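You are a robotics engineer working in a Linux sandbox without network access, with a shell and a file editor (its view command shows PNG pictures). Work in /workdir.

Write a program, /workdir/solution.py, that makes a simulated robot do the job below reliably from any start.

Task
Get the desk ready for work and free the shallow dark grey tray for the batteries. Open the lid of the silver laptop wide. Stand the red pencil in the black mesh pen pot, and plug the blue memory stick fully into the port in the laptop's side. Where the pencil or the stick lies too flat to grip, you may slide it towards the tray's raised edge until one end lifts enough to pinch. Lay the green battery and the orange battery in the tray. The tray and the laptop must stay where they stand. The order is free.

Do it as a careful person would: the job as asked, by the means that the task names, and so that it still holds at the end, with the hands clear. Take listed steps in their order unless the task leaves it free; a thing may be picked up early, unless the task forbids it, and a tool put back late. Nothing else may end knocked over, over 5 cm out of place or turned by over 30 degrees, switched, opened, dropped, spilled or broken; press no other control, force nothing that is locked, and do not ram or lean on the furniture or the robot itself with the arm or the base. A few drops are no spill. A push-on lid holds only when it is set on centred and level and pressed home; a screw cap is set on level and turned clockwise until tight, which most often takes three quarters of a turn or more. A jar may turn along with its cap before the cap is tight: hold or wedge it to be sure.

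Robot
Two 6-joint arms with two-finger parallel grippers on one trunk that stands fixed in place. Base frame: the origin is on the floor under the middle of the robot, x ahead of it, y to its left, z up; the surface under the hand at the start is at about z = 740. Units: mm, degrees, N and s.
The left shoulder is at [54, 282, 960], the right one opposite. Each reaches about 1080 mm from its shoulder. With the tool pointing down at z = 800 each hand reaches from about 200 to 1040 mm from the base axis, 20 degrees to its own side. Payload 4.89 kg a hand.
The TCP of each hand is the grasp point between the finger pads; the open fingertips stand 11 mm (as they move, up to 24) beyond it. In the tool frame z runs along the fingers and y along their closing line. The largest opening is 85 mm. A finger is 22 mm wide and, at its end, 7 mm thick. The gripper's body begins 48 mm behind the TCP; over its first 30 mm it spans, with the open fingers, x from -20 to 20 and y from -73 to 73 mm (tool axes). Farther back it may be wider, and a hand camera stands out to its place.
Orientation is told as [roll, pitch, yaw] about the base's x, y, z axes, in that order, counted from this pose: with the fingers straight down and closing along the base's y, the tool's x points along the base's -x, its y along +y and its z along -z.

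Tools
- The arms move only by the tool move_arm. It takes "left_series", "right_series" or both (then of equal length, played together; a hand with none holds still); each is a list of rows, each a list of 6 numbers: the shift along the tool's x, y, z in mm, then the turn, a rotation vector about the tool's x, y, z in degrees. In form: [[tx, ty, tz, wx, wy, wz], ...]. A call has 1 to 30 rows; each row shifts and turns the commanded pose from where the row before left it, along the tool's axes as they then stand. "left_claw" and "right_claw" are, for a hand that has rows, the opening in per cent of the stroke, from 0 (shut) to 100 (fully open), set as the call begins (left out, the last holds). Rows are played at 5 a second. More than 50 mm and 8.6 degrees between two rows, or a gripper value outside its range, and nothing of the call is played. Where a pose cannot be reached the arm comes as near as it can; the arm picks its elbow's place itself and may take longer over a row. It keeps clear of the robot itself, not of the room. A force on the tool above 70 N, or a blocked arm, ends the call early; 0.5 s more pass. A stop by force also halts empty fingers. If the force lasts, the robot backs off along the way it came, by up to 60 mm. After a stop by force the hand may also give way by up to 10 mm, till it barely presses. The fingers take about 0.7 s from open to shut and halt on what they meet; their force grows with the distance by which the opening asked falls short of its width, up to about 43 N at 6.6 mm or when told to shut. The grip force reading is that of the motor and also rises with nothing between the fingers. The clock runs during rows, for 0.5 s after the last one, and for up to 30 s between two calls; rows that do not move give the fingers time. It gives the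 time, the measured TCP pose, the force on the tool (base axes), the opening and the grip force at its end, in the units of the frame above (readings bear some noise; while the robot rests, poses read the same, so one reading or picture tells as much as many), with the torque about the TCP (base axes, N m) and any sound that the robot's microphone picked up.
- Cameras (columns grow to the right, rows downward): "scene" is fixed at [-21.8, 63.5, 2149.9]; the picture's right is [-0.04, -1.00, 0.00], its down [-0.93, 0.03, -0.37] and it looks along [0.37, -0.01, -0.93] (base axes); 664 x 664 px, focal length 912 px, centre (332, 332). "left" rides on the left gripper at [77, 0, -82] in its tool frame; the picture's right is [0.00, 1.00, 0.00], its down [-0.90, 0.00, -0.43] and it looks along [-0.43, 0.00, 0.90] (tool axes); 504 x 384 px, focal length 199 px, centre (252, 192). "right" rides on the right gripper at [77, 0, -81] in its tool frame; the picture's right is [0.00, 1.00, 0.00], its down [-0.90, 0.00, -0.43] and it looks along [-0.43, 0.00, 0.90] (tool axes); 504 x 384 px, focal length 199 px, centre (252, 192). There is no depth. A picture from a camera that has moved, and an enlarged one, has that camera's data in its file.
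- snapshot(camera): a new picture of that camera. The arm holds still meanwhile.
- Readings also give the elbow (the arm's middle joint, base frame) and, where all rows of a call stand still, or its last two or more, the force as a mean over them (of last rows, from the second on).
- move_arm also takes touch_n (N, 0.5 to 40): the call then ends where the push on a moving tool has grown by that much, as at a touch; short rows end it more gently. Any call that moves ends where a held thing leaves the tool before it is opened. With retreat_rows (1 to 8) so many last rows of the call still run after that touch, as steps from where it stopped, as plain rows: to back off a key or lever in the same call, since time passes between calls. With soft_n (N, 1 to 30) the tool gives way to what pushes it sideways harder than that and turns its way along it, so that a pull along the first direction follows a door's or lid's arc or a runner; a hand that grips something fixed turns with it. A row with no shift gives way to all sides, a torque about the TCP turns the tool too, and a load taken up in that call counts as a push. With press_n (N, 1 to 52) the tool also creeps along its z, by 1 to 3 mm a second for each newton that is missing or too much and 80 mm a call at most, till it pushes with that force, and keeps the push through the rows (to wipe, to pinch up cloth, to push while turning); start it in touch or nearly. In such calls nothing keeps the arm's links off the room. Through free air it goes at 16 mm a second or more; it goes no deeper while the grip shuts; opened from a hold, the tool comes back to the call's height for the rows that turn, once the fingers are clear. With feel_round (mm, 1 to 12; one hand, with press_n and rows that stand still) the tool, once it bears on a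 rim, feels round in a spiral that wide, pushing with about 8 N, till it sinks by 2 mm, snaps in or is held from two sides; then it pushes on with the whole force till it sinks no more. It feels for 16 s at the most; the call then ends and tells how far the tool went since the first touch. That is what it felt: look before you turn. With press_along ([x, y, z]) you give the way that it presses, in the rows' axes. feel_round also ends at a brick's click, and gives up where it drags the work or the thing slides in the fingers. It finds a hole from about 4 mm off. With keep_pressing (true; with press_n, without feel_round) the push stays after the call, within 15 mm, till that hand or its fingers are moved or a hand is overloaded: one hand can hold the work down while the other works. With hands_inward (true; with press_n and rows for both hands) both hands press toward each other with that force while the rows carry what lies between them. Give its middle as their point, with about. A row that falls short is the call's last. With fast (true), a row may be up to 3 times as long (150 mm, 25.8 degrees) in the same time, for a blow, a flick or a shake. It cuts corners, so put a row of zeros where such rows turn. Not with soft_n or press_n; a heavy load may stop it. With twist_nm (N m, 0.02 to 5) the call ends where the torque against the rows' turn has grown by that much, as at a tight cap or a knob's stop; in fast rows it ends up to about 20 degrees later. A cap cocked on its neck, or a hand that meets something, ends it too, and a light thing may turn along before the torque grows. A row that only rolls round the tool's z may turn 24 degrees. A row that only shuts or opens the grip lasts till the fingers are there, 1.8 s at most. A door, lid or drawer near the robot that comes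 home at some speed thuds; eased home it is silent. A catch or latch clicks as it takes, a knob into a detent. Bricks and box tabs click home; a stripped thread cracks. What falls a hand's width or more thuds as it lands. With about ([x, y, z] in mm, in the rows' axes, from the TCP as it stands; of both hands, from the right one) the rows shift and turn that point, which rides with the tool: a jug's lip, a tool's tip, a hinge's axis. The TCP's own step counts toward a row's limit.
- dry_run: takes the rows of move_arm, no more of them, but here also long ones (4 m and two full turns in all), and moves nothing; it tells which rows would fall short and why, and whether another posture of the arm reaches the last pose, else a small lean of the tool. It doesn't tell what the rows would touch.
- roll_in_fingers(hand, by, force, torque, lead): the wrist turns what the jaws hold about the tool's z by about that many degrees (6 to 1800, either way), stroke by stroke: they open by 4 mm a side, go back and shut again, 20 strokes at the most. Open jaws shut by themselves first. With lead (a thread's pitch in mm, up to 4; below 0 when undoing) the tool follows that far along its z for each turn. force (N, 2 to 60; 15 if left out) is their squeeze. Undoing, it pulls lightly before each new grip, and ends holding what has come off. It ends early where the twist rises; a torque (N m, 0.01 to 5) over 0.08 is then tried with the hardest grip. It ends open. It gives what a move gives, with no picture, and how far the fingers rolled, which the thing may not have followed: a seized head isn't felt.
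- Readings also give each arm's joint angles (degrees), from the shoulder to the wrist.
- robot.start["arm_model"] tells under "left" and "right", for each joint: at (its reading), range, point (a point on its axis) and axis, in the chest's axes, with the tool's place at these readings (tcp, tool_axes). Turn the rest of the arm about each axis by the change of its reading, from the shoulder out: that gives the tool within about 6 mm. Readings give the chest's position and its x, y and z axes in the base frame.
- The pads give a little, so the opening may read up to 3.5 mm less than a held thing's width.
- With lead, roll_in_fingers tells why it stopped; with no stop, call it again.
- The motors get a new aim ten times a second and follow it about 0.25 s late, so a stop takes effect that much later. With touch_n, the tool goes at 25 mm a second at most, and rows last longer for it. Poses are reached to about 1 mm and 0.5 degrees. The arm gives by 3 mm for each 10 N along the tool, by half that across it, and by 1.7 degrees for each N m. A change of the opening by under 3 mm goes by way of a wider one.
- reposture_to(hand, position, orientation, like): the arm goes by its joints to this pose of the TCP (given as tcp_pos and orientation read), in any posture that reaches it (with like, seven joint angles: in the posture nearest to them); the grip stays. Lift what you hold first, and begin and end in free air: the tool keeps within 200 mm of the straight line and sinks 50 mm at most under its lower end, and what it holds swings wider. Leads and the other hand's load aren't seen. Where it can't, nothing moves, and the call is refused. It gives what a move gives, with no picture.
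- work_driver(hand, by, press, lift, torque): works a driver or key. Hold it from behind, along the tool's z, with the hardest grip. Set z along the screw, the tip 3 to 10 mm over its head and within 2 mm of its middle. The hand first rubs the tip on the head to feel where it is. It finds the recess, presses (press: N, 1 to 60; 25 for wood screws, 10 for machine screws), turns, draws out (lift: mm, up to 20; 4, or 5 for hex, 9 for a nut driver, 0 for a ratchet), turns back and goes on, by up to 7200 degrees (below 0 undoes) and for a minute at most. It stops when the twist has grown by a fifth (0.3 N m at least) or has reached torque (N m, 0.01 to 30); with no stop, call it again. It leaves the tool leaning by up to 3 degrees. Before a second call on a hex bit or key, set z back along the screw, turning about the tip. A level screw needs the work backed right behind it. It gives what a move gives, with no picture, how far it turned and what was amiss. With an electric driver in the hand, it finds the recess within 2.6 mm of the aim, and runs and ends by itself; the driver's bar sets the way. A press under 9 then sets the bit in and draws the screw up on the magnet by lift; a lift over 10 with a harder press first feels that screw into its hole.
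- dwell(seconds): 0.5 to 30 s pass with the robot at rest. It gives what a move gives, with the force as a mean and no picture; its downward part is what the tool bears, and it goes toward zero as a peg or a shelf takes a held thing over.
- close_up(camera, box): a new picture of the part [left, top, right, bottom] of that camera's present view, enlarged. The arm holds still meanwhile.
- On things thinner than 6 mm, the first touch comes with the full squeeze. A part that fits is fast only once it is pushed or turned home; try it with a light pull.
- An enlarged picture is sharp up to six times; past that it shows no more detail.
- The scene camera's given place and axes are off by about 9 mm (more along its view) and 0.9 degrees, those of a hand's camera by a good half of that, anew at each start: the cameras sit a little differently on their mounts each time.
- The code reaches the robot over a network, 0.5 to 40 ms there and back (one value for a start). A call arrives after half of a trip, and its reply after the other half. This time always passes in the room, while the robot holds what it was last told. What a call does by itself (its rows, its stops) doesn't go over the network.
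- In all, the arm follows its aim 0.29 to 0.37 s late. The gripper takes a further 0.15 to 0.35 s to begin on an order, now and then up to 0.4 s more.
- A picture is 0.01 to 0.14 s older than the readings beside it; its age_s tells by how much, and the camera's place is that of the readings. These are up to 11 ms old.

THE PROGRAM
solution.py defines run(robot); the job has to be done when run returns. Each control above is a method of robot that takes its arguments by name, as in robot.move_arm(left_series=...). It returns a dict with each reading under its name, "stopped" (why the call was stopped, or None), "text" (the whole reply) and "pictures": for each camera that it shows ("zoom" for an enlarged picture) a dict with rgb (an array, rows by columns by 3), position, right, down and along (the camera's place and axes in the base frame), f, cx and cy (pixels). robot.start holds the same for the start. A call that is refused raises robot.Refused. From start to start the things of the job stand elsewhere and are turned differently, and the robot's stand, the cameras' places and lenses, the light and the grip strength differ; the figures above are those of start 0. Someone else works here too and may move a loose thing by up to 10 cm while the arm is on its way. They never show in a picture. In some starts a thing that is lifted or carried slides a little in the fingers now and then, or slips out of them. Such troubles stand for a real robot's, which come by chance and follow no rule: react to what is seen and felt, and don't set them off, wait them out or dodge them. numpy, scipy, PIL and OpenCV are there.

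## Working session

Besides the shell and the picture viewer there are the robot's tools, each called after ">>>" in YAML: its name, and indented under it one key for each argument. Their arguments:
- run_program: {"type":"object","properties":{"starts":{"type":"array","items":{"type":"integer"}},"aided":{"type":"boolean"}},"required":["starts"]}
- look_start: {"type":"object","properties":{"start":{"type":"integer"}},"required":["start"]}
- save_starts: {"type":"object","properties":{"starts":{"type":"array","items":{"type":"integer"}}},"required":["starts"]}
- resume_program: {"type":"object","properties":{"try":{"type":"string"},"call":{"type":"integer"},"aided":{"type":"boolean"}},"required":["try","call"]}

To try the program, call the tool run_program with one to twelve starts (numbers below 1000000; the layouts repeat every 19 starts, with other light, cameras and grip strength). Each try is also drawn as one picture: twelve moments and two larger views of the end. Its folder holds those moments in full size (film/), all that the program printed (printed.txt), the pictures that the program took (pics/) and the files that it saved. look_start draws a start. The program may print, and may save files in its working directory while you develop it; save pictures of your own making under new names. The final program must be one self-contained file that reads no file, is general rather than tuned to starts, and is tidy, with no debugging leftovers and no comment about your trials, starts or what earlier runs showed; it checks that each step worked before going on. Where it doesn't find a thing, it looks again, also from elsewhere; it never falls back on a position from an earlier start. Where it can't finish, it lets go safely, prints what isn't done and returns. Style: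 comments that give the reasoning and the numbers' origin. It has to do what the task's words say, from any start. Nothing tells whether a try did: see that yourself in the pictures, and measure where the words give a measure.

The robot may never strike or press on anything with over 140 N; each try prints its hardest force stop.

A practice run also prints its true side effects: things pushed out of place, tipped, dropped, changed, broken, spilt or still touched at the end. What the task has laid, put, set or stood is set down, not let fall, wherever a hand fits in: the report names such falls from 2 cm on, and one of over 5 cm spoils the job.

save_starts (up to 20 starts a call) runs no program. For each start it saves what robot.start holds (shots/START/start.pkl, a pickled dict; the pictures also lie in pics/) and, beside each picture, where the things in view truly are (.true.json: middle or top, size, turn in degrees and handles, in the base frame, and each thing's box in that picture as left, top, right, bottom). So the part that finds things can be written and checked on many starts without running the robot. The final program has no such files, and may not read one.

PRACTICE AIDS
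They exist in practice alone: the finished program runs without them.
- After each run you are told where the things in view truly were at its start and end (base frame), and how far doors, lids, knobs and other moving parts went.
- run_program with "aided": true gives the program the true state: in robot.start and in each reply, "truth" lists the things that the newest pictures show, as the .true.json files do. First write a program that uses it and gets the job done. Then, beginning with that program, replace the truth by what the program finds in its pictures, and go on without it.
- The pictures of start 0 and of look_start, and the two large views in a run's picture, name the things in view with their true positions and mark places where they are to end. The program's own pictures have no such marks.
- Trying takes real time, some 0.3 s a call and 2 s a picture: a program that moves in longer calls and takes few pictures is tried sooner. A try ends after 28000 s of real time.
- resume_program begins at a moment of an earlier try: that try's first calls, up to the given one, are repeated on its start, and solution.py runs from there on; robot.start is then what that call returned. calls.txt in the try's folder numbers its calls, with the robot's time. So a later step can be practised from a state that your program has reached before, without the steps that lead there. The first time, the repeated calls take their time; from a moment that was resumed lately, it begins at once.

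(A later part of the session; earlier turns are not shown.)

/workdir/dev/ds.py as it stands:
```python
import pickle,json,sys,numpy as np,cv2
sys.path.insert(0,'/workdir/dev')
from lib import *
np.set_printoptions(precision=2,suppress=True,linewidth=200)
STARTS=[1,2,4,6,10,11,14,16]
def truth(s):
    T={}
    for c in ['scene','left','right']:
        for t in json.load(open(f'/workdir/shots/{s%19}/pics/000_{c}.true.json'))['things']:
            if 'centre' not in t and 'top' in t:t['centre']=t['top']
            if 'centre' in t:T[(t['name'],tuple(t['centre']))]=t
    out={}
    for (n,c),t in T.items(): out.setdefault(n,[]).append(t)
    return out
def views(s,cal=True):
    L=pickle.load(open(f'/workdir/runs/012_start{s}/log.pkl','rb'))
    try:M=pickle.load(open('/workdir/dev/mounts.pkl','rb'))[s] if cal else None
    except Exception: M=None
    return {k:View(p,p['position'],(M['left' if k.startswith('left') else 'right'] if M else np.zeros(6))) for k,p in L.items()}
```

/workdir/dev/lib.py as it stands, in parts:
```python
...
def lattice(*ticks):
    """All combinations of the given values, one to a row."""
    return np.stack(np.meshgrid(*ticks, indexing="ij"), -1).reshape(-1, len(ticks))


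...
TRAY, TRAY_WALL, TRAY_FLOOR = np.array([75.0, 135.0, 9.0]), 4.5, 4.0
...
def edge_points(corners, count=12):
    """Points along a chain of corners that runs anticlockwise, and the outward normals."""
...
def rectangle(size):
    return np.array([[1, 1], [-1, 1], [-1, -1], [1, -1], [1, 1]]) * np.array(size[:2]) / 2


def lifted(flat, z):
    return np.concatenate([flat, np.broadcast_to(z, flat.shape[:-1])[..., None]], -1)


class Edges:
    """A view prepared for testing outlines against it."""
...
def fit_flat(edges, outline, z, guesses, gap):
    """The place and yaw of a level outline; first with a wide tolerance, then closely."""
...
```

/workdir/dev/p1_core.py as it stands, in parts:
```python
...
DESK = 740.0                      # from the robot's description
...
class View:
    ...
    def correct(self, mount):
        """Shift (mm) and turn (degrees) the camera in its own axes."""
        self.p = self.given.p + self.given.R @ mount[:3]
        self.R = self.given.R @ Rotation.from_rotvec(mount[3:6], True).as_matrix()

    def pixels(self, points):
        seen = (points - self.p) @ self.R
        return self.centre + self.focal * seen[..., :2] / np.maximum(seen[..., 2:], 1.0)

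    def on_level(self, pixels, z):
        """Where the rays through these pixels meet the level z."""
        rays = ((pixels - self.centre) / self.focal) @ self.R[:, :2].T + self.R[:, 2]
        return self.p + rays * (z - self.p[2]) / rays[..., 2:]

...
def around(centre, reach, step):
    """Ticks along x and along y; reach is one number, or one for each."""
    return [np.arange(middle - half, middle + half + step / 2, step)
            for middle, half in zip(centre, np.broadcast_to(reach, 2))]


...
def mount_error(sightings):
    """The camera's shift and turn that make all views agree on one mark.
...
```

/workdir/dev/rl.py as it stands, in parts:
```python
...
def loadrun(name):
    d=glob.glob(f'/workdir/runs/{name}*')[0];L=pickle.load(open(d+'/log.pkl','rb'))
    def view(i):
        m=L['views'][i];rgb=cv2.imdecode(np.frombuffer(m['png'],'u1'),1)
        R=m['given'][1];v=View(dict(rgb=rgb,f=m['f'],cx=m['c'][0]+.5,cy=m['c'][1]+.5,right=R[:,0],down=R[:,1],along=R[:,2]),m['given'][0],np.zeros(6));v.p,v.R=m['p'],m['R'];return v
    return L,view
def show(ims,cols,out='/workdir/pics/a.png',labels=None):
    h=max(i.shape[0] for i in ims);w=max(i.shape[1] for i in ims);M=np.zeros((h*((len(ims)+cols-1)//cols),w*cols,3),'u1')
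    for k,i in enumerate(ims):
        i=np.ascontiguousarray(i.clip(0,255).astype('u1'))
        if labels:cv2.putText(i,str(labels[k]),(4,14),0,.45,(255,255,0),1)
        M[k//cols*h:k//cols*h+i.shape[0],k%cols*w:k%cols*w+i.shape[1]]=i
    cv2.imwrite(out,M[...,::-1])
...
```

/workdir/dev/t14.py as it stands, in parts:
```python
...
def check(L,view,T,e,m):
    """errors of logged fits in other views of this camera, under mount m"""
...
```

View /workdir/pics/a.png

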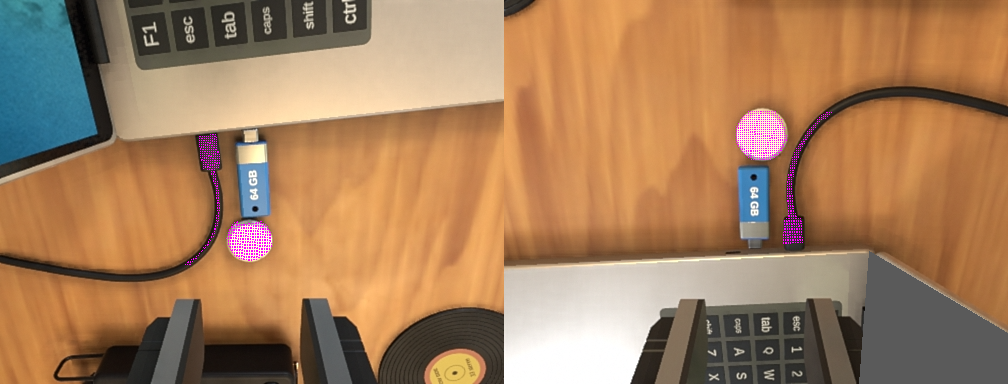

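>>> run_program:
  starts: [3,1,7,8,9,10]

```text
start 3: the program ran to its end; ended at 520 s after 206 calls; force stops 0; side effects: none; picture: runs/016_start3/film.png
truly, at the start (base frame, mm): laptop lid middle [490.0, 305.0, 805.0], turned to 24.4 degrees (shut 0.0, open 130.0); pencil middle [424.0, 71.0, 744.0], turned 23.0 degrees; pen pot middle [533.0, -308.0, 789.0], turned -65.0 degrees; memory stick middle [440.0, -71.0, 747.0], turned 90.0 degrees; laptop middle [478.0, 304.0, 746.0], turned 8.0 degrees; rechargeable battery middle [361.0, -90.0, 747.0], turned -52.0 degrees; battery tray top [440.0, -50.0, 744.0], turned -90.0 degrees; rechargeable battery middle [369.0, -305.0, 747.0], turned -106.0 degrees; curved monitor middle [765.0, -71.0, 1043.0], turned to 0.0 degrees (shut -3.0, open 14.0); laptop trackpad middle [412.0, 300.0, 751.0], slid to -0.0 (shut 0.0, open 1.0)
truly, at the end (base frame, mm): laptop lid middle [650.0, 316.0, 862.0], turned to 113.8 degrees (shut 0.0, open 130.0); pencil middle [530.0, -324.0, 815.0], turned -97.0 degrees; pen pot middle [533.0, -308.0, 789.0], turned -65.0 degrees; memory stick middle [505.0, 506.0, 746.0], turned -169.0 degrees; laptop middle [478.0, 304.0, 746.0], turned 5.0 degrees; rechargeable battery middle [443.0, -82.0, 751.0], turned -90.0 degrees; battery tray top [440.0, -49.0, 744.0], turned -90.0 degrees; rechargeable battery middle [447.0, -17.0, 751.0], turned -91.0 degrees
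truly, parts that move: laptop lid turns from 0 (shut) to 130 (open) degrees: 24.4 at the start, 24.4 to 113.8 on the way, 113.8 at the end; curved monitor turns from -3 (shut) to 14 (open) degrees: 0 at the start, 0 to 0 on the way, 0 at the end; laptop trackpad slides from 0 (shut) to 1 (open) mm: -0 at the start, -0 to -0 on the way, -0 at the end; interface output knob turns from 0 (shut) to 270 (open) degrees: 170 at the start, 170 to 170 on the way, 170 at the end; left mouse button slides from 0 (shut) to 1 (open) mm: -0 at the start, -0 to -0 on the way, -0 at the end; right mouse button slides from 0 (shut) to 1 (open) mm: -0 at the start, -0 to -0 on the way, -0 at the end; interface gain knob turns from 0 (shut) to 270 (open) degrees: 0 at the start, 0 to 0 on the way, 0 at the end; interface line knob turns from 0 (shut) to 270 (open) degrees: 100 at the start, 100 to 100 on the way, 100 at the end
   port [-4.3  1.   0. ] bias -0.2 slid [-0.1  0.   0. ] c 1.8
   181.1 left ['plug_in', 'push_home']  ['heard: snap']
   push 0.0 [0.7 0.4 1.8] True
   gap -1.9 0.87
   228.1 right ['travel', 'go'] stopped in row 7 (right hand): the held thing left the tool; the commanded pose is now the measured one []
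Trying to lay the green battery in the tray: the right arm was stopped: stopped in row 7 (right hand): the held thing left the tool; the commanded pose is now the measured one.
   depth 2.8986609381255737
   396.0 right ['attempt', 'stand_pencil'] stopped in row 1 (right hand): the held thing left the tool; the commanded pose is now the measured one []
Trying to stand the pencil in the pot: the pencil slipped out of the fingers.
Trying to stand the pencil in the pot: the pencil is no longer where it was seen.
Trying to stand the pencil in the pot: the pencil is no longer where it was seen.
Trying to stand the pencil in the pot: the pencil is no longer where it was seen.
Trying to stand the pencil in the pot: the pencil is no longer where it was seen.
Trying to stand the pencil in the pot: the pencil is no longer where it was seen.
Not done: stand the pencil in the pot.
time 520.4

start 1: the program ran to its end; ended at 428 s after 179 calls; force stops 0; side effects: none; picture: runs/016_start1/film.png
truly, at the start (base frame, mm): laptop lid middle [440.0, 305.0, 805.0], turned to 24.4 degrees (shut 0.0, open 130.0); pencil middle [438.0, -10.0, 744.0], turned -84.0 degrees; pen pot middle [537.0, -299.0, 789.0], turned -149.0 degrees; memory stick middle [390.0, -71.0, 747.0], turned 90.0 degrees; laptop middle [428.0, 304.0, 746.0], turned 8.0 degrees; rechargeable battery middle [308.0, -15.0, 747.0], turned 27.0 degrees; battery tray top [390.0, -50.0, 744.0], turned -90.0 degrees; rechargeable battery middle [551.0, -210.0, 747.0], turned 69.0 degrees; curved monitor middle [715.0, -71.0, 1043.0], turned to 0.0 degrees (shut -3.0, open 14.0); monitor stand middle [733.0, -68.0, 925.0], turned -89.0 degrees; interface output knob middle [725.0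, 212.0, 791.0], turned to 170.0 degrees (shut 0.0, open 270.0); interface gain knob middle [671.0, 261.0, 760.0], turned to 0.0 degrees (shut 0.0, open 270.0); battery tray middle [390.0, -50.0, 744.0], turned -90.0 degrees
truly, at the end (base frame, mm): laptop lid middle [599.0, 316.0, 863.0], turned to 113.1 degrees (shut 0.0, open 130.0); pencil middle [538.0, -283.0, 815.0], turned -81.0 degrees; pen pot middle [537.0, -299.0, 789.0], turned -149.0 degrees; memory stick middle [455.0, 506.0, 746.0], turned -3.0 degrees; laptop middle [428.0, 304.0, 746.0], turned 5.0 degrees; rechargeable battery middle [392.0, -83.0, 751.0], turned 89.0 degrees; battery tray top [390.0, -50.0, 744.0], turned -90.0 degrees; rechargeable battery middle [391.0, -17.0, 751.0], turned -90.0 degrees
truly, parts that move: laptop lid turns from 0 (shut) to 130 (open) degrees: 24.4 at the start, 24.4 to 113.1 on the way, 113.1 at the end; curved monitor turns from -3 (shut) to 14 (open) degrees: 0 at the start, 0 to 0 on the way, 0 at the end; interface output knob turns from 0 (shut) to 270 (open) degrees: 170 at the start, 170 to 170 on the way, 170 at the end; interface gain knob turns from 0 (shut) to 270 (open) degrees: 0 at the start, 0 to 0 on the way, 0 at the end; laptop trackpad slides from 0 (shut) to 1 (open) mm: -0 at the start, -0 to -0 on the way, -0 at the end; interface line knob turns from 0 (shut) to 270 (open) degrees: 100 at the start, 100 to 100 on the way, 100 at the end; left mouse button slides from 0 (shut) to 1 (open) mm: -0 at the start, -0 to -0 on the way, -0 at the end; right mouse button slides from 0 (shut) to 1 (open) mm: -0 at the start, -0 to -0 on the way, -0 at the end
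   SHORT ['open_lid', 'travel', 'go'] ['right hand out of reach, approached as far as the arm can: row 14 (row 14: the arm would meet the other arm; short by 26.0 mm and 2.0 degrees)']
Trying to open the laptop's lid: the right arm could not reach a pose.
   port [-1.4  0.4  0. ] bias -1.1 slid [-1.5  0.   0. ] c 1.94
   182.6 left ['plug_in', 'push_home']  ['heard: snap']
   push 0.0 [1.9 0.2 0.5] True
   gap -2.3 0.89
   290.0 right ['travel', 'go'] stopped in row 13 (right hand): the held thing left the tool; the commanded pose is now the measured one []
Trying to lay the orange battery in the tray: the right arm was stopped: stopped in row 13 (right hand): the held thing left the tool; the commanded pose is now the measured one.
   depth -5.570741977877489
   red 1.0
   red 1.0
All done.
time 427.5

start 7: the program ran to its end; ended at 455 s after 200 calls; force stops 0; side effects: none; picture: runs/016_start7/film.png
truly, at the start (base frame, mm): laptop lid middle [490.0, 255.0, 805.0], turned to 24.4 degrees (shut 0.0, open 130.0); pencil middle [516.0, -174.0, 744.0], turned 180.0 degrees; pen pot middle [592.0, -308.0, 789.0], turned 18.0 degrees; memory stick middle [440.0, -121.0, 747.0], turned 90.0 degrees; laptop middle [478.0, 254.0, 746.0], turned 8.0 degrees; rechargeable battery middle [335.0, -366.0, 747.0], turned 34.0 degrees; battery tray top [440.0, -100.0, 744.0], turned -90.0 degrees; rechargeable battery middle [416.0, -293.0, 747.0], turned 82.0 degrees; curved monitor middle [765.0, -121.0, 1043.0], turned to 0.0 degrees (shut -3.0, open 14.0); interface output knob middle [775.0, 162.0, 791.0], turned to 170.0 degrees (shut 0.0, open 270.0); interface line knob middle [733.0, 166.0, 760.0], turned to 100.0 degrees (shut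 0.0, open 270.0); interface gain knob middle [721.0, 210.0, 760.0], turned to 0.0 degrees (shut 0.0, open 270.0); laptop trackpad middle [412.0, 250.0, 751.0], slid to -0.0 (shut 0.0, open 1.0); audio interface middle [782.0, 200.0, 762.0], turned -76.0 degrees
truly, at the end (base frame, mm): laptop lid middle [650.0, 266.0, 863.0], turned to 113.5 degrees (shut 0.0, open 130.0); pencil middle [607.0, -303.0, 815.0], turned 18.0 degrees; pen pot middle [592.0, -308.0, 789.0], turned 18.0 degrees; memory stick middle [505.0, 456.0, 746.0], turned -131.0 degrees; laptop middle [478.0, 254.0, 746.0], turned 5.0 degrees; rechargeable battery middle [442.0, -133.0, 751.0], turned 89.0 degrees; battery tray top [439.0, -101.0, 744.0], turned -90.0 degrees; rechargeable battery middle [445.0, -70.0, 751.0], turned 89.0 degrees
truly, parts that move: laptop lid turns from 0 (shut) to 130 (open) degrees: 24.4 at the start, 24.4 to 113.5 on the way, 113.5 at the end; curved monitor turns from -3 (shut) to 14 (open) degrees: 0 at the start, 0 to 0 on the way, 0 at the end; interface output knob turns from 0 (shut) to 270 (open) degrees: 170 at the start, 170 to 170 on the way, 170 at the end; interface line knob turns from 0 (shut) to 270 (open) degrees: 100 at the start, 100 to 100 on the way, 100 at the end; interface gain knob turns from 0 (shut) to 270 (open) degrees: 0 at the start, 0 to 0 on the way, 0 at the end; laptop trackpad slides from 0 (shut) to 1 (open) mm: -0 at the start, -0 to -0 on the way, -0 at the end; left mouse button slides from 0 (shut) to 1 (open) mm: -0 at the start, -0 to -0 on the way, -0 at the end; right mouse button slides from 0 (shut) to 1 (open) mm: -0 at the start, -0 to -0 on the way, -0 at the end
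   port [-4.4  2.1  0. ] bias 0.4 slid [-0.1 -0.   0. ] c 1.7
   port [-0.3  0.2  0. ] bias 0.5 slid [-0.5 -0.   0. ] c 1.83
   192.6 left ['plug_in', 'push_home']  ['heard: snap']
   push 0.0 [3.  0.3 0.4] True
   gap -2.7 0.9
Trying to stand the pencil in the pot: held like this, the pencil does not reach the pot's floor.
   depth 4.189681753982271
   red 1.0
   red 1.0
All done.
time 454.5

start 8: the program ran to its end; ended at 393 s after 165 calls; force stops 0; side effects: none; picture: runs/016_start8/film.png
truly, at the start (base frame, mm): laptop lid middle [490.0, 255.0, 805.0], turned to 24.4 degrees (shut 0.0, open 130.0); pencil middle [539.0, -167.0, 744.0], turned 16.0 degrees; pen pot middle [532.0, -296.0, 789.0], turned -103.0 degrees; memory stick middle [440.0, -121.0, 747.0], turned 90.0 degrees; laptop middle [478.0, 254.0, 746.0], turned 8.0 degrees; rechargeable battery middle [420.0, -239.0, 747.0], turned -36.0 degrees; battery tray top [440.0, -100.0, 744.0], turned -90.0 degrees; rechargeable battery middle [408.0, -307.0, 747.0], turned 167.0 degrees; curved monitor middle [765.0, -121.0, 1043.0], turned to 0.0 degrees (shut -3.0, open 14.0)
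truly, at the end (base frame, mm): laptop lid middle [649.0, 266.0, 863.0], turned to 113.4 degrees (shut 0.0, open 130.0); pencil middle [548.0, -299.0, 816.0], turned -16.0 degrees; pen pot middle [532.0, -296.0, 789.0], turned -103.0 degrees; memory stick middle [505.0, 456.0, 746.0], turned -144.0 degrees; laptop middle [478.0, 254.0, 746.0], turned 5.0 degrees; rechargeable battery middle [444.0, -139.0, 751.0], turned -90.0 degrees; battery tray top [440.0, -100.0, 744.0], turned -90.0 degrees; rechargeable battery middle [443.0, -70.0, 751.0], turned 90.0 degrees
truly, parts that move: laptop lid turns from 0 (shut) to 130 (open) degrees: 24.4 at the start, 24.4 to 113.4 on the way, 113.4 at the end; curved monitor turns from -3 (shut) to 14 (open) degrees: 0 at the start, 0 to 0 on the way, 0 at the end; laptop trackpad slides from 0 (shut) to 1 (open) mm: -0 at the start, -0 to -0 on the way, -0 at the end; interface line knob turns from 0 (shut) to 270 (open) degrees: 100 at the start, 100 to 100 on the way, 100 at the end; interface gain knob turns from 0 (shut) to 270 (open) degrees: 0 at the start, 0 to 0 on the way, 0 at the end; interface output knob turns from 0 (shut) to 270 (open) degrees: 170 at the start, 170 to 170 on the way, 170 at the end; left mouse button slides from 0 (shut) to 1 (open) mm: -0 at the start, -0 to -0 on the way, -0 at the end; right mouse button slides from 0 (shut) to 1 (open) mm: -0 at the start, -0 to -0 on the way, -0 at the end
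   port [-1.8  1.1  0. ] bias 1.3 slid [-1.1  0.   0. ] c 1.56
   187.1 left ['plug_in', 'push_home'] None ['heard: snap']
   push 0.0 [2.7 0.5 0.1] True
   gap -2.2 0.89
   depth 1.2514496693770796
   red 1.0
   red 1.0
All done.
time 392.7

start 9: the program ran to its end; ended at 514 s after 221 calls; force stops 0; side effects: none; picture: runs/016_start9/film.png
truly, at the start (base frame, mm): laptop lid middle [490.0, 205.0, 805.0], turned to 24.4 degrees (shut 0.0, open 130.0); pencil middle [382.0, -69.0, 744.0], turned -5.0 degrees; pen pot middle [559.0, -251.0, 789.0], turned 37.0 degrees; memory stick middle [440.0, -171.0, 747.0], turned 90.0 degrees; laptop middle [478.0, 204.0, 746.0], turned 8.0 degrees; rechargeable battery middle [333.0, -358.0, 747.0], turned -88.0 degrees; battery tray top [440.0, -150.0, 744.0], turned -90.0 degrees; rechargeable battery middle [423.0, -278.0, 747.0], turned 36.0 degrees; curved monitor middle [765.0, -171.0, 1043.0], turned to 0.0 degrees (shut -3.0, open 14.0); battery tray middle [440.0, -150.0, 744.0], turned -90.0 degrees; monitor stand middle [783.0, -168.0, 925.0], turned -89.0 degrees; laptop trackpad middle [412.0, 200.0, 751.0], slid to -0.0 (shut 0.0, open 1.0); interface output knob middle [775.0, 112.0, 791.0], turned to 170.0 degrees (shut 0.0, open 270.0); audio interface middle [782.0, 150.0, 762.0], turned -76.0 degrees
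truly, at the end (base frame, mm): laptop lid middle [650.0, 216.0, 862.0], turned to 113.7 degrees (shut 0.0, open 130.0); pencil middle [559.0, -235.0, 815.0], turned -75.0 degrees; pen pot middle [559.0, -251.0, 789.0], turned 37.0 degrees; memory stick middle [504.0, 406.0, 746.0], turned 3.0 degrees; laptop middle [478.0, 204.0, 746.0], turned 5.0 degrees; rechargeable battery middle [443.0, -184.0, 751.0], turned -90.0 degrees; battery tray top [440.0, -151.0, 744.0], turned -90.0 degrees; rechargeable battery middle [441.0, -119.0, 751.0], turned 89.0 degrees
truly, parts that move: laptop lid turns from 0 (shut) to 130 (open) degrees: 24.4 at the start, 24.4 to 113.7 on the way, 113.7 at the end; curved monitor turns from -3 (shut) to 14 (open) degrees: 0 at the start, 0 to 0 on the way, 0 at the end; laptop trackpad slides from 0 (shut) to 1 (open) mm: -0 at the start, -0 to -0 on the way, -0 at the end; interface output knob turns from 0 (shut) to 270 (open) degrees: 170 at the start, 170 to 170 on the way, 170 at the end; left mouse button slides from 0 (shut) to 1 (open) mm: -0 at the start, -0 to -0 on the way, -0 at the end; monitor input button slides from 0 (shut) to 2 (open) mm: -0 at the start, -0 to -0 on the way, -0 at the end; monitor power button slides from 0 (shut) to 2 (open) mm: -0 at the start, -0 to -0 on the way, -0 at the end; right mouse button slides from 0 (shut) to 1 (open) mm: -0 at the start, -0 to -0 on the way, -0 at the end
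   169.6 left ['settle', 'go'] stopped in row 1 (left hand): the held thing left the tool; the commanded pose is now the measured one []
Trying to plug in the memory stick: the left arm was stopped: stopped in row 1 (left hand): the held thing left the tool; the commanded pose is now the measured one.
   port [-1.7  5.2  0. ] bias 1.0 slid [0.1 0.  0. ] c 1.35
   port [0.3 0.3 0. ] bias 1.0 slid [ 0.1 -0.   0. ] c 1.3
   283.1 left ['plug_in', 'push_home']  ['heard: snap']
   push 0.0 [ 2.4 -0.1 -0.1] True
   gap -2.1 0.85
   323.4 right ['travel', 'go'] stopped in row 8 (right hand): the held thing left the tool; the commanded pose is now the measured one []
Trying to lay the green battery in the tray: the right arm was stopped: stopped in row 8 (right hand): the held thing left the tool; the commanded pose is now the measured one.
   depth -7.33800856290242
   red 1.0
   red 1.0
All done.
time 513.7

start 10: the program ran to its end; ended at 414 s after 178 calls; force stops 0; side effects: none; picture: runs/016_start10/film.png
truly, at the start (base frame, mm): laptop lid middle [490.0, 255.0, 805.0], turned to 24.4 degrees (shut 0.0, open 130.0); pencil middle [399.0, -277.0, 744.0], turned -6.0 degrees; pen pot middle [585.0, -183.0, 789.0], turned -109.0 degrees; memory stick middle [440.0, -121.0, 747.0], turned 90.0 degrees; laptop middle [478.0, 254.0, 746.0], turned 8.0 degrees; rechargeable battery middle [598.0, -262.0, 747.0], turned 74.0 degrees; battery tray top [440.0, -100.0, 744.0], turned -90.0 degrees; rechargeable battery middle [385.0, -212.0, 747.0], turned 4.0 degrees; curved monitor middle [765.0, -121.0, 1043.0], turned to 0.0 degrees (shut -3.0, open 14.0)
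truly, at the end (base frame, mm): laptop lid middle [650.0, 266.0, 863.0], turned to 113.5 degrees (shut 0.0, open 130.0); pencil middle [546.0, -176.0, 816.0], turned 19.0 degrees; pen pot middle [532.0, -183.0, 789.0], turned -113.0 degrees; memory stick middle [505.0, 456.0, 746.0], turned -169.0 degrees; laptop middle [478.0, 254.0, 746.0], turned 5.0 degrees; rechargeable battery middle [442.0, -79.0, 751.0], turned 0.0 degrees; battery tray top [440.0, -100.0, 744.0], turned -90.0 degrees; rechargeable battery middle [442.0, -134.0, 751.0], turned 90.0 degrees
truly, parts that move: laptop lid turns from 0 (shut) to 130 (open) degrees: 24.4 at the start, 24.4 to 113.5 on the way, 113.5 at the end; curved monitor turns from -3 (shut) to 14 (open) degrees: 0 at the start, 0 to 0 on the way, 0 at the end; laptop trackpad slides from 0 (shut) to 1 (open) mm: -0 at the start, -0 to -0 on the way, -0 at the end; interface line knob turns from 0 (shut) to 270 (open) degrees: 100 at the start, 100 to 100 on the way, 100 at the end; interface gain knob turns from 0 (shut) to 270 (open) degrees: 0 at the start, 0 to 0 on the way, 0 at the end; interface output knob turns from 0 (shut) to 270 (open) degrees: 170 at the start, 170 to 170 on the way, 170 at the end; left mouse button slides from 0 (shut) to 1 (open) mm: -0 at the start, -0 to -0 on the way, -0 at the end; right mouse button slides from 0 (shut) to 1 (open) mm: -0 at the start, -0 to -0 on the way, -0 at the end
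   port [-4.5  1.4  0. ] bias -0.2 slid [0.9 0.  0. ] c 1.8
   220.2 left ['plug_in', 'push_home']  ['heard: snap']
   push 0.0 [ 1.5 -0.   0.4] True
   gap -1.7 0.87
   depth 1.7113819648468058
   red 1.0
   red 1.0
All done.
time 413.8
```

```bash
cd /workdir/dev; cat > t17.py <<'E'
from rl import *
import t14
for r in sys.argv[1:]:
    s=int(r.split('start')[1]);L,view=loadrun(r);T=truth(s);tray=np.array(T['battery tray'][0]['centre'][:2],float)
    port=np.r_[tray-[440,-100]+[506.1,433.1],746.2]
    for side,e in zip('LR',[e for e in L['log'] if e['f']=='mount_error']):
        fits=[g for g in L['log'] if g['f']=='fit_tray' and g['views'][0] in e['views']];out=[]
        for h in (4.5,7,9):
            S=[]
            for g in fits:
                v=view(g['views'][0]);v.correct(np.zeros(6));px=v.pixels(g['res'][0][0]+[0,0,4.5]);S.append((v,v.on_level(px,740+h)))
            m=mount_error(S)
            res=[]
            for (v,_),g in zip(S,fits):
                v.correct(np.zeros(6));px=v.pixels(g['res'][0][0]+[0,0,4.5]);v.correct(m);res.append(v.on_level(px,740+h)[:2]-tray)
            o=f"h{h} res{np.std(res,0).mean():.1f} far/near {np.round(t14.check(L,view,T,e,m),1)}"
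            if side=='L':
                g=[g for g in L['log'] if g['f']=='fit_port'][-1];v=view(g['views'][0]);px=v.pixels(g['res'][0]);v.correct(m);o+=f" port{(v.on_level(px,746.2)-port)[:2].round(1)}"
            out.append(o)
        print(s,side,' | '.join(out),round(min(g['res'][1] for g in fits),2))
E
python t17.py 016_start{1,3,7,8,9,10}; python rl.py 016_start10 | grep -o -E "t[0-9]+ [a-z_.]+:  pot [^;]*" | tr '\n' ' '; echo;  python rl.py 016_start3 | grep -o -E "t[0-9]+ [a-z_.]+moved:  pot [^;]*"
```

```text
1 L h4.5 res0.1 far/near [nan nan] port[ 49.6 -46. ] | h7 res0.1 far/near [nan nan] port[ 49.8 -48.7] | h9 res0.1 far/near [nan nan] port[ 49.9 -50.8] 0.84
1 R h4.5 res0.6 far/near [nan nan] | h7 res0.6 far/near [nan nan] | h9 res0.6 far/near [nan nan] 0.58
3 L h4.5 res0.1 far/near [1.2 0.5] port[-0.6  4.6] | h7 res0.1 far/near [1.2 0.3] port[-0.4  1.9] | h9 res0.1 far/near [1.2 0.8] port[-0.3 -0.3] 0.82
3 R h4.5 res0.4 far/near [0.8 4.5] | h7 res0.4 far/near [0.3 4.4] | h9 res0.4 far/near [0.4 4.4] 0.68
7 L h4.5 res0.2 far/near [2.3 0.4] port[-0.   4.8] | h7 res0.2 far/near [2.2 0.5] port[0.2 1.9] | h9 res0.2 far/near [2.1 0.8] port[ 0.3 -0.5] 0.79
7 R h4.5 res0.4 far/near [2.6 1.8] | h7 res0.4 far/near [2.6 1.8] | h9 res0.4 far/near [2.7 1.9] 0.49
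8 L h4.5 res0.3 far/near [1.3 0.5] port[0.6 4. ] | h7 res0.3 far/near [1.2 0.7] port[0.9 1.2] | h9 res0.3 far/near [1.2 1. ] port[ 1.1 -1. ] 0.7
8 R h4.5 res0.7 far/near [2.8 0.1] | h7 res0.7 far/near [2.6 0.3] | h9 res0.7 far/near [2.4 0.5] 0.51
9 L h4.5 res0.2 far/near [2.4 0.7] port[0.6 3.8] | h7 res0.2 far/near [2.3 0.9] port[0.9 1. ] | h9 res0.2 far/near [2.3 1.2] port[ 1.2 -1.3] 0.79
9 R h4.5 res0.2 far/near [1.4 0.3] | h7 res0.2 far/near [1.  0.3] | h9 res0.2 far/near [1.  0.3] 0.79
10 L h4.5 res0.1 far/near [1.4 0.7] port[-0.4  4. ] | h7 res0.1 far/near [1.4 0.3] port[-0.2  1.3] | h9 res0.1 far/near [1.5 0.1] port[-0.1 -0.8] 0.84
10 R h4.5 res0.6 far/near [1.3 1.3] | h7 res0.6 far/near [1.1 1.1] | h9 res0.6 far/near [1.  1.3] 0.58
t123 survey.note_pot:  pot [ 531.6 -181.2] 0.0 q0.64 t235 survey.note_pot:  pot [ 531.6 -181.1] 0.0 q0.62 t282 survey.note_pot:  pot [ 531.9 -180.6] 0.0 q0.63 t288 survey.note_pot:  pot [ 531.9 -180.8] 0.0 q0.63 t329 survey.note_pot:  pot [ 531.2 -180.4] 0.0 q0.62 t339 survey.note_pot:  pot [ 531.6 -181.3] 0.0 q0.62 t339 stand_pencil.pot_moved:  pot [ 529.1 -178.4] 0.0 q0.75 t376 stand_pencil.pot_moved:  pot [ 529.2 -178.4] 0.0 q0.78 t388 stand_pencil.pot_moved:  pot [ 529.7 -178.2] 0.0 q0.76 t398 note_pencil.note_pot:  pot [ 532.9 -181.8] 0.0 q0.68 t400 survey.note_pot:  pot [ 532.3 -181.8] 0.0 q0.62 t409 note_pencil.note_pot:  pot [ 532.4 -181.3] 0.0 q0.66 
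t340 stand_pencil.pot_moved:  pot [ 534.1 -308.3] 0.0 q0.51
t375 stand_pencil.pot_moved:  pot [ 530.8 -310.1] 0.0 q0.51
t387 stand_pencil.pot_moved:  pot [ 528.7 -299.3] 0.0 q0.50
t392 stand_pencil.pot_moved:  pot [ 535.2 -307.1] 0.0 q0.52
t395 stand_pencil.pot_moved:  pot [ 533.9 -307.1] 0.0 q0.52
t400 stand_pencil.pot_moved:  pot [ 530.4 -300. ] 0.0 q0.51
t425 stand_pencil.pot_moved:  pot [ 533.9 -306.6] 0.0 q0.50
t451 stand_pencil.pot_moved:  pot [ 534.1 -306.7] 0.0 q0.51
t475 stand_pencil.pot_moved:  pot [ 533.9 -306.6] 0.0 q0.50
t496 stand_pencil.pot_moved:  pot [ 534.2 -306.7] 0.0 q0.51
```

```bash
cd /workdir/dev; sed -i "s#glob.glob(f'/workdir/runs/{name}\*')\[0\]#'/workdir/runs/'+name#" rl.py; python - <<'E'
from rl import *
ims=[];lab=[]
for r in ('016_start7','016_start8'):
    L,view=loadrun(r);e=[e for e in L['log'] if e['f']=='mount_error'][1]
    for g in L['log']:
        if g['f']=='fit_tray' and g['views'][0] in e['views']:
            v=view(g['views'][0]);v.correct(np.zeros(6));im=v.rgb.clip(0,255).astype('u1').copy();p,R=g['res'][0]
            c=v.pixels(lifted(rectangle(TRAY),4.5)@R.T+p);cv2.polylines(im,[c.round().astype('i4')],True,(0,255,0),1)
            px=v.pixels(p+[0,0,4.5]);v.correct(e['res']);ims.append(cv2.resize(im,None,fx=.7,fy=.7,interpolation=cv2.INTER_AREA));lab.append(f"{v.on_level(px,744.5)[:2].round(1)} {g['res'][1]:.2f}")
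show(ims,5,labels=lab)
E
```

```text
(no output)
```

View /workdir/pics/a.png

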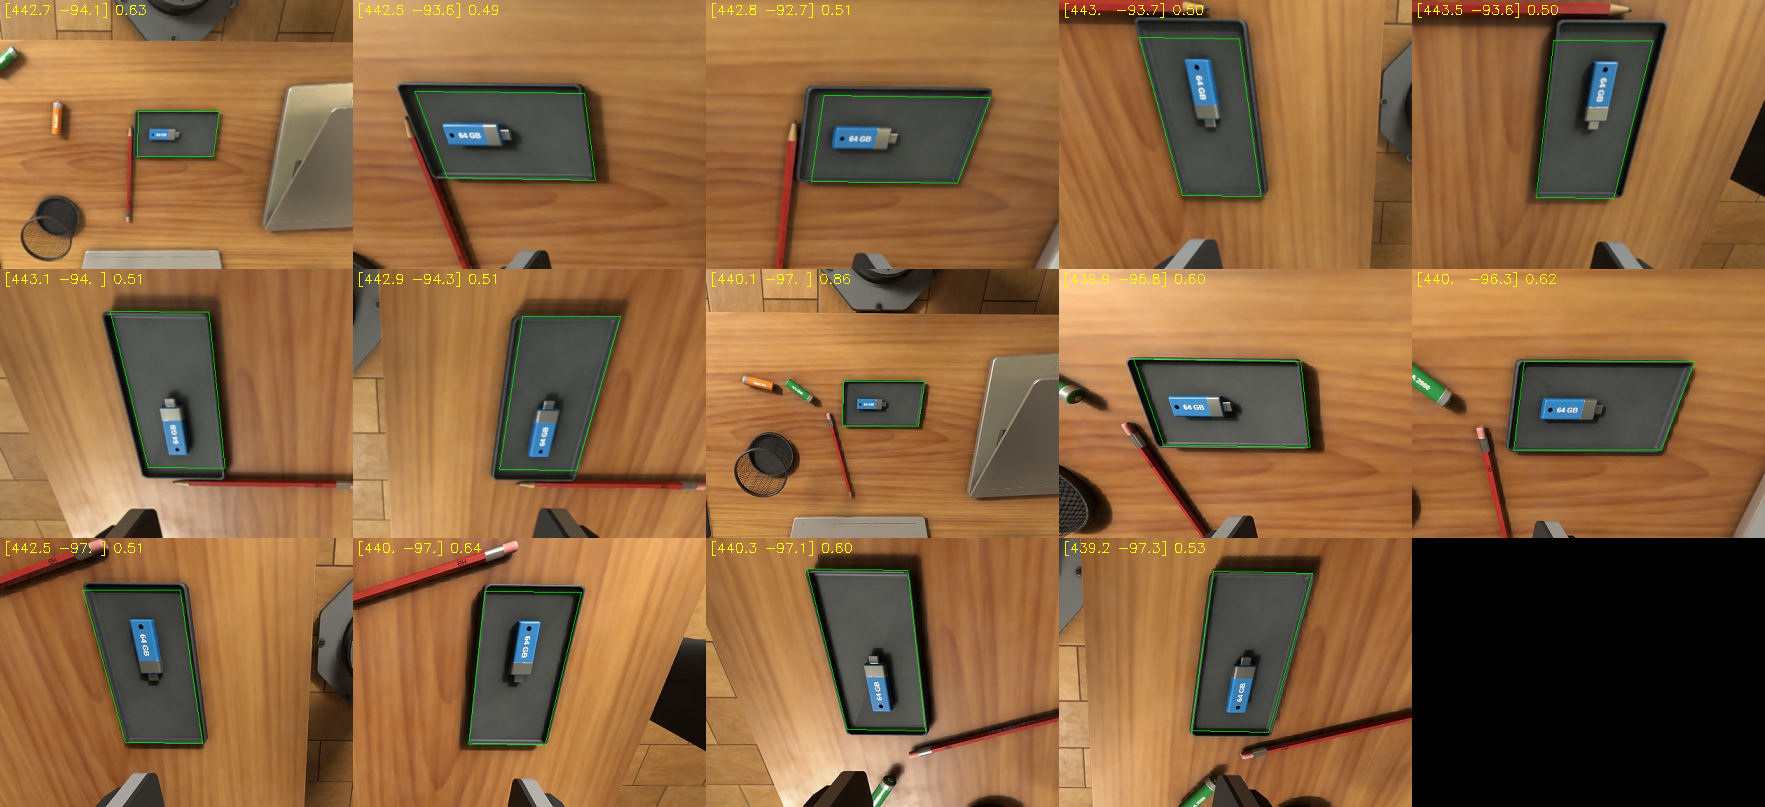

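```bash
cd /workdir/dev; cat > t18.py <<'E'
from rl import *
import t14,lib
def ft(view,centre,reach,size,h,wide=12.):
    guesses = lattice(*around(centre, reach, 12), np.arange(-90, 90, 15))
    return fit_flat(Edges(view), edge_points(rectangle(size), 6), DESK + h, guesses, wide)
for r in sys.argv[1:]:
    s=int(r.split('start')[1]);L,view=loadrun(r);T=truth(s);tray=np.array(T['battery tray'][0]['centre'][:2],float)
    port=np.r_[tray-[440,-100]+[506.1,433.1],746.2]
    for side,e in zip('LR',[e for e in L['log'] if e['f']=='mount_error']):
        vs=[view(i) for i in e['views']];out=[]
        for size,h in (((75,135),8.),((77,137),8.)):
            m=np.zeros(6)
            for rnd in range(3):
                for v in vs:v.correct(m)
                F=[ft(v,tray,12,size,h) for v in vs];S=[(v,f[0].p+[0,0,h]) for v,f in zip(vs,F)]
                m=mount_error(S)
            res=np.array([f[0].p[:2]-tray for f in F])
            o=f"q{np.mean([f[1] for f in F]):.2f} mean{res.mean(0).round(1)} sd{res.std(0).mean():.1f} f/n {np.round(t14.check(L,view,T,e,m),1)}"
            if side=='L':
                g=[g for g in L['log'] if g['f']=='fit_port'][-1];v=view(g['views'][0]);px=v.pixels(g['res'][0]);v.correct(m);o+=f" port{(v.on_level(px,746.2)-port)[:2].round(1)}"
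            out.append(o)
        print(s,side,' | '.join(out),m.round(1))
E
time python t18.py 016_start{1,7,8,10}
```

```text
1 L q0.91 mean[-0.1 -0.3] sd0.1 f/n [1.5 0.1] port[-0.2 -0.1] | q0.91 mean[-0.  -0.1] sd0.1 f/n [0.9 0.2] port[0.1 0.4] [-1.5 -4.5 -0.1  0.6 -0.5 -0. ]
1 R q0.92 mean[-0.1 -0.1] sd0.3 f/n [1.  0.5] | q0.91 mean[-0.  -0.5] sd0.3 f/n [1.3 0.5] [-2.2 -2.7  7.4 -0.1 -0.6 -0.2]
7 L q0.91 mean[-0.2 -0.1] sd0.2 f/n [1.8 0.7] port[0.5 0.9] | q0.92 mean[-0.2 -0. ] sd0.2 f/n [2.  0.6] port[0.3 1.1] [ 0.6 -1.5 -4.5  0.5  0.  -0.7]
7 R q0.93 mean[-0.5 -0.4] sd0.3 f/n [0.8 0.1] | q0.96 mean[-0.3 -0.1] sd0.2 f/n [1.  0.3] [ 1.9  2.8 18.9  0.  -0.1 -0.4]
8 L q0.94 mean[-0.4  0. ] sd0.2 f/n [1.3 0.7] port[0.8 1.1] | q0.94 mean[-0.2  0. ] sd0.2 f/n [1.3 0.7] port[0.8 1.1] [-1.8  0.1  0.2  0.1 -0.2  0.5]
8 R q0.95 mean[-0.4  0.1] sd0.2 f/n [0.9 0.1] | q0.94 mean[-0.3  0.2] sd0.1 f/n [1.5 0. ] [ 5.7  2.1  7.9 -0.2  0.2 -0.3]
10 L q0.94 mean[-0.5 -0.7] sd0.2 f/n [1.4 0.2] port[-0.5  0.2] | q0.93 mean[-0.3 -0.6] sd0.3 f/n [1.8 0.2] port[0.1 0.3] [ 0.8  2.7 -2.5 -0.1  0.3 -0.2]
10 R q0.93 mean[-0.4 -0.9] sd0.2 f/n [1.  0.5] | q0.94 mean[-0.4 -0.5] sd0.1 f/n [0.6 0.7] [-0.4  1.6  3.4  0.1 -0.1  0.1]
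real	2m23.221s
user	2m22.969s
sys	0m0.364s
```

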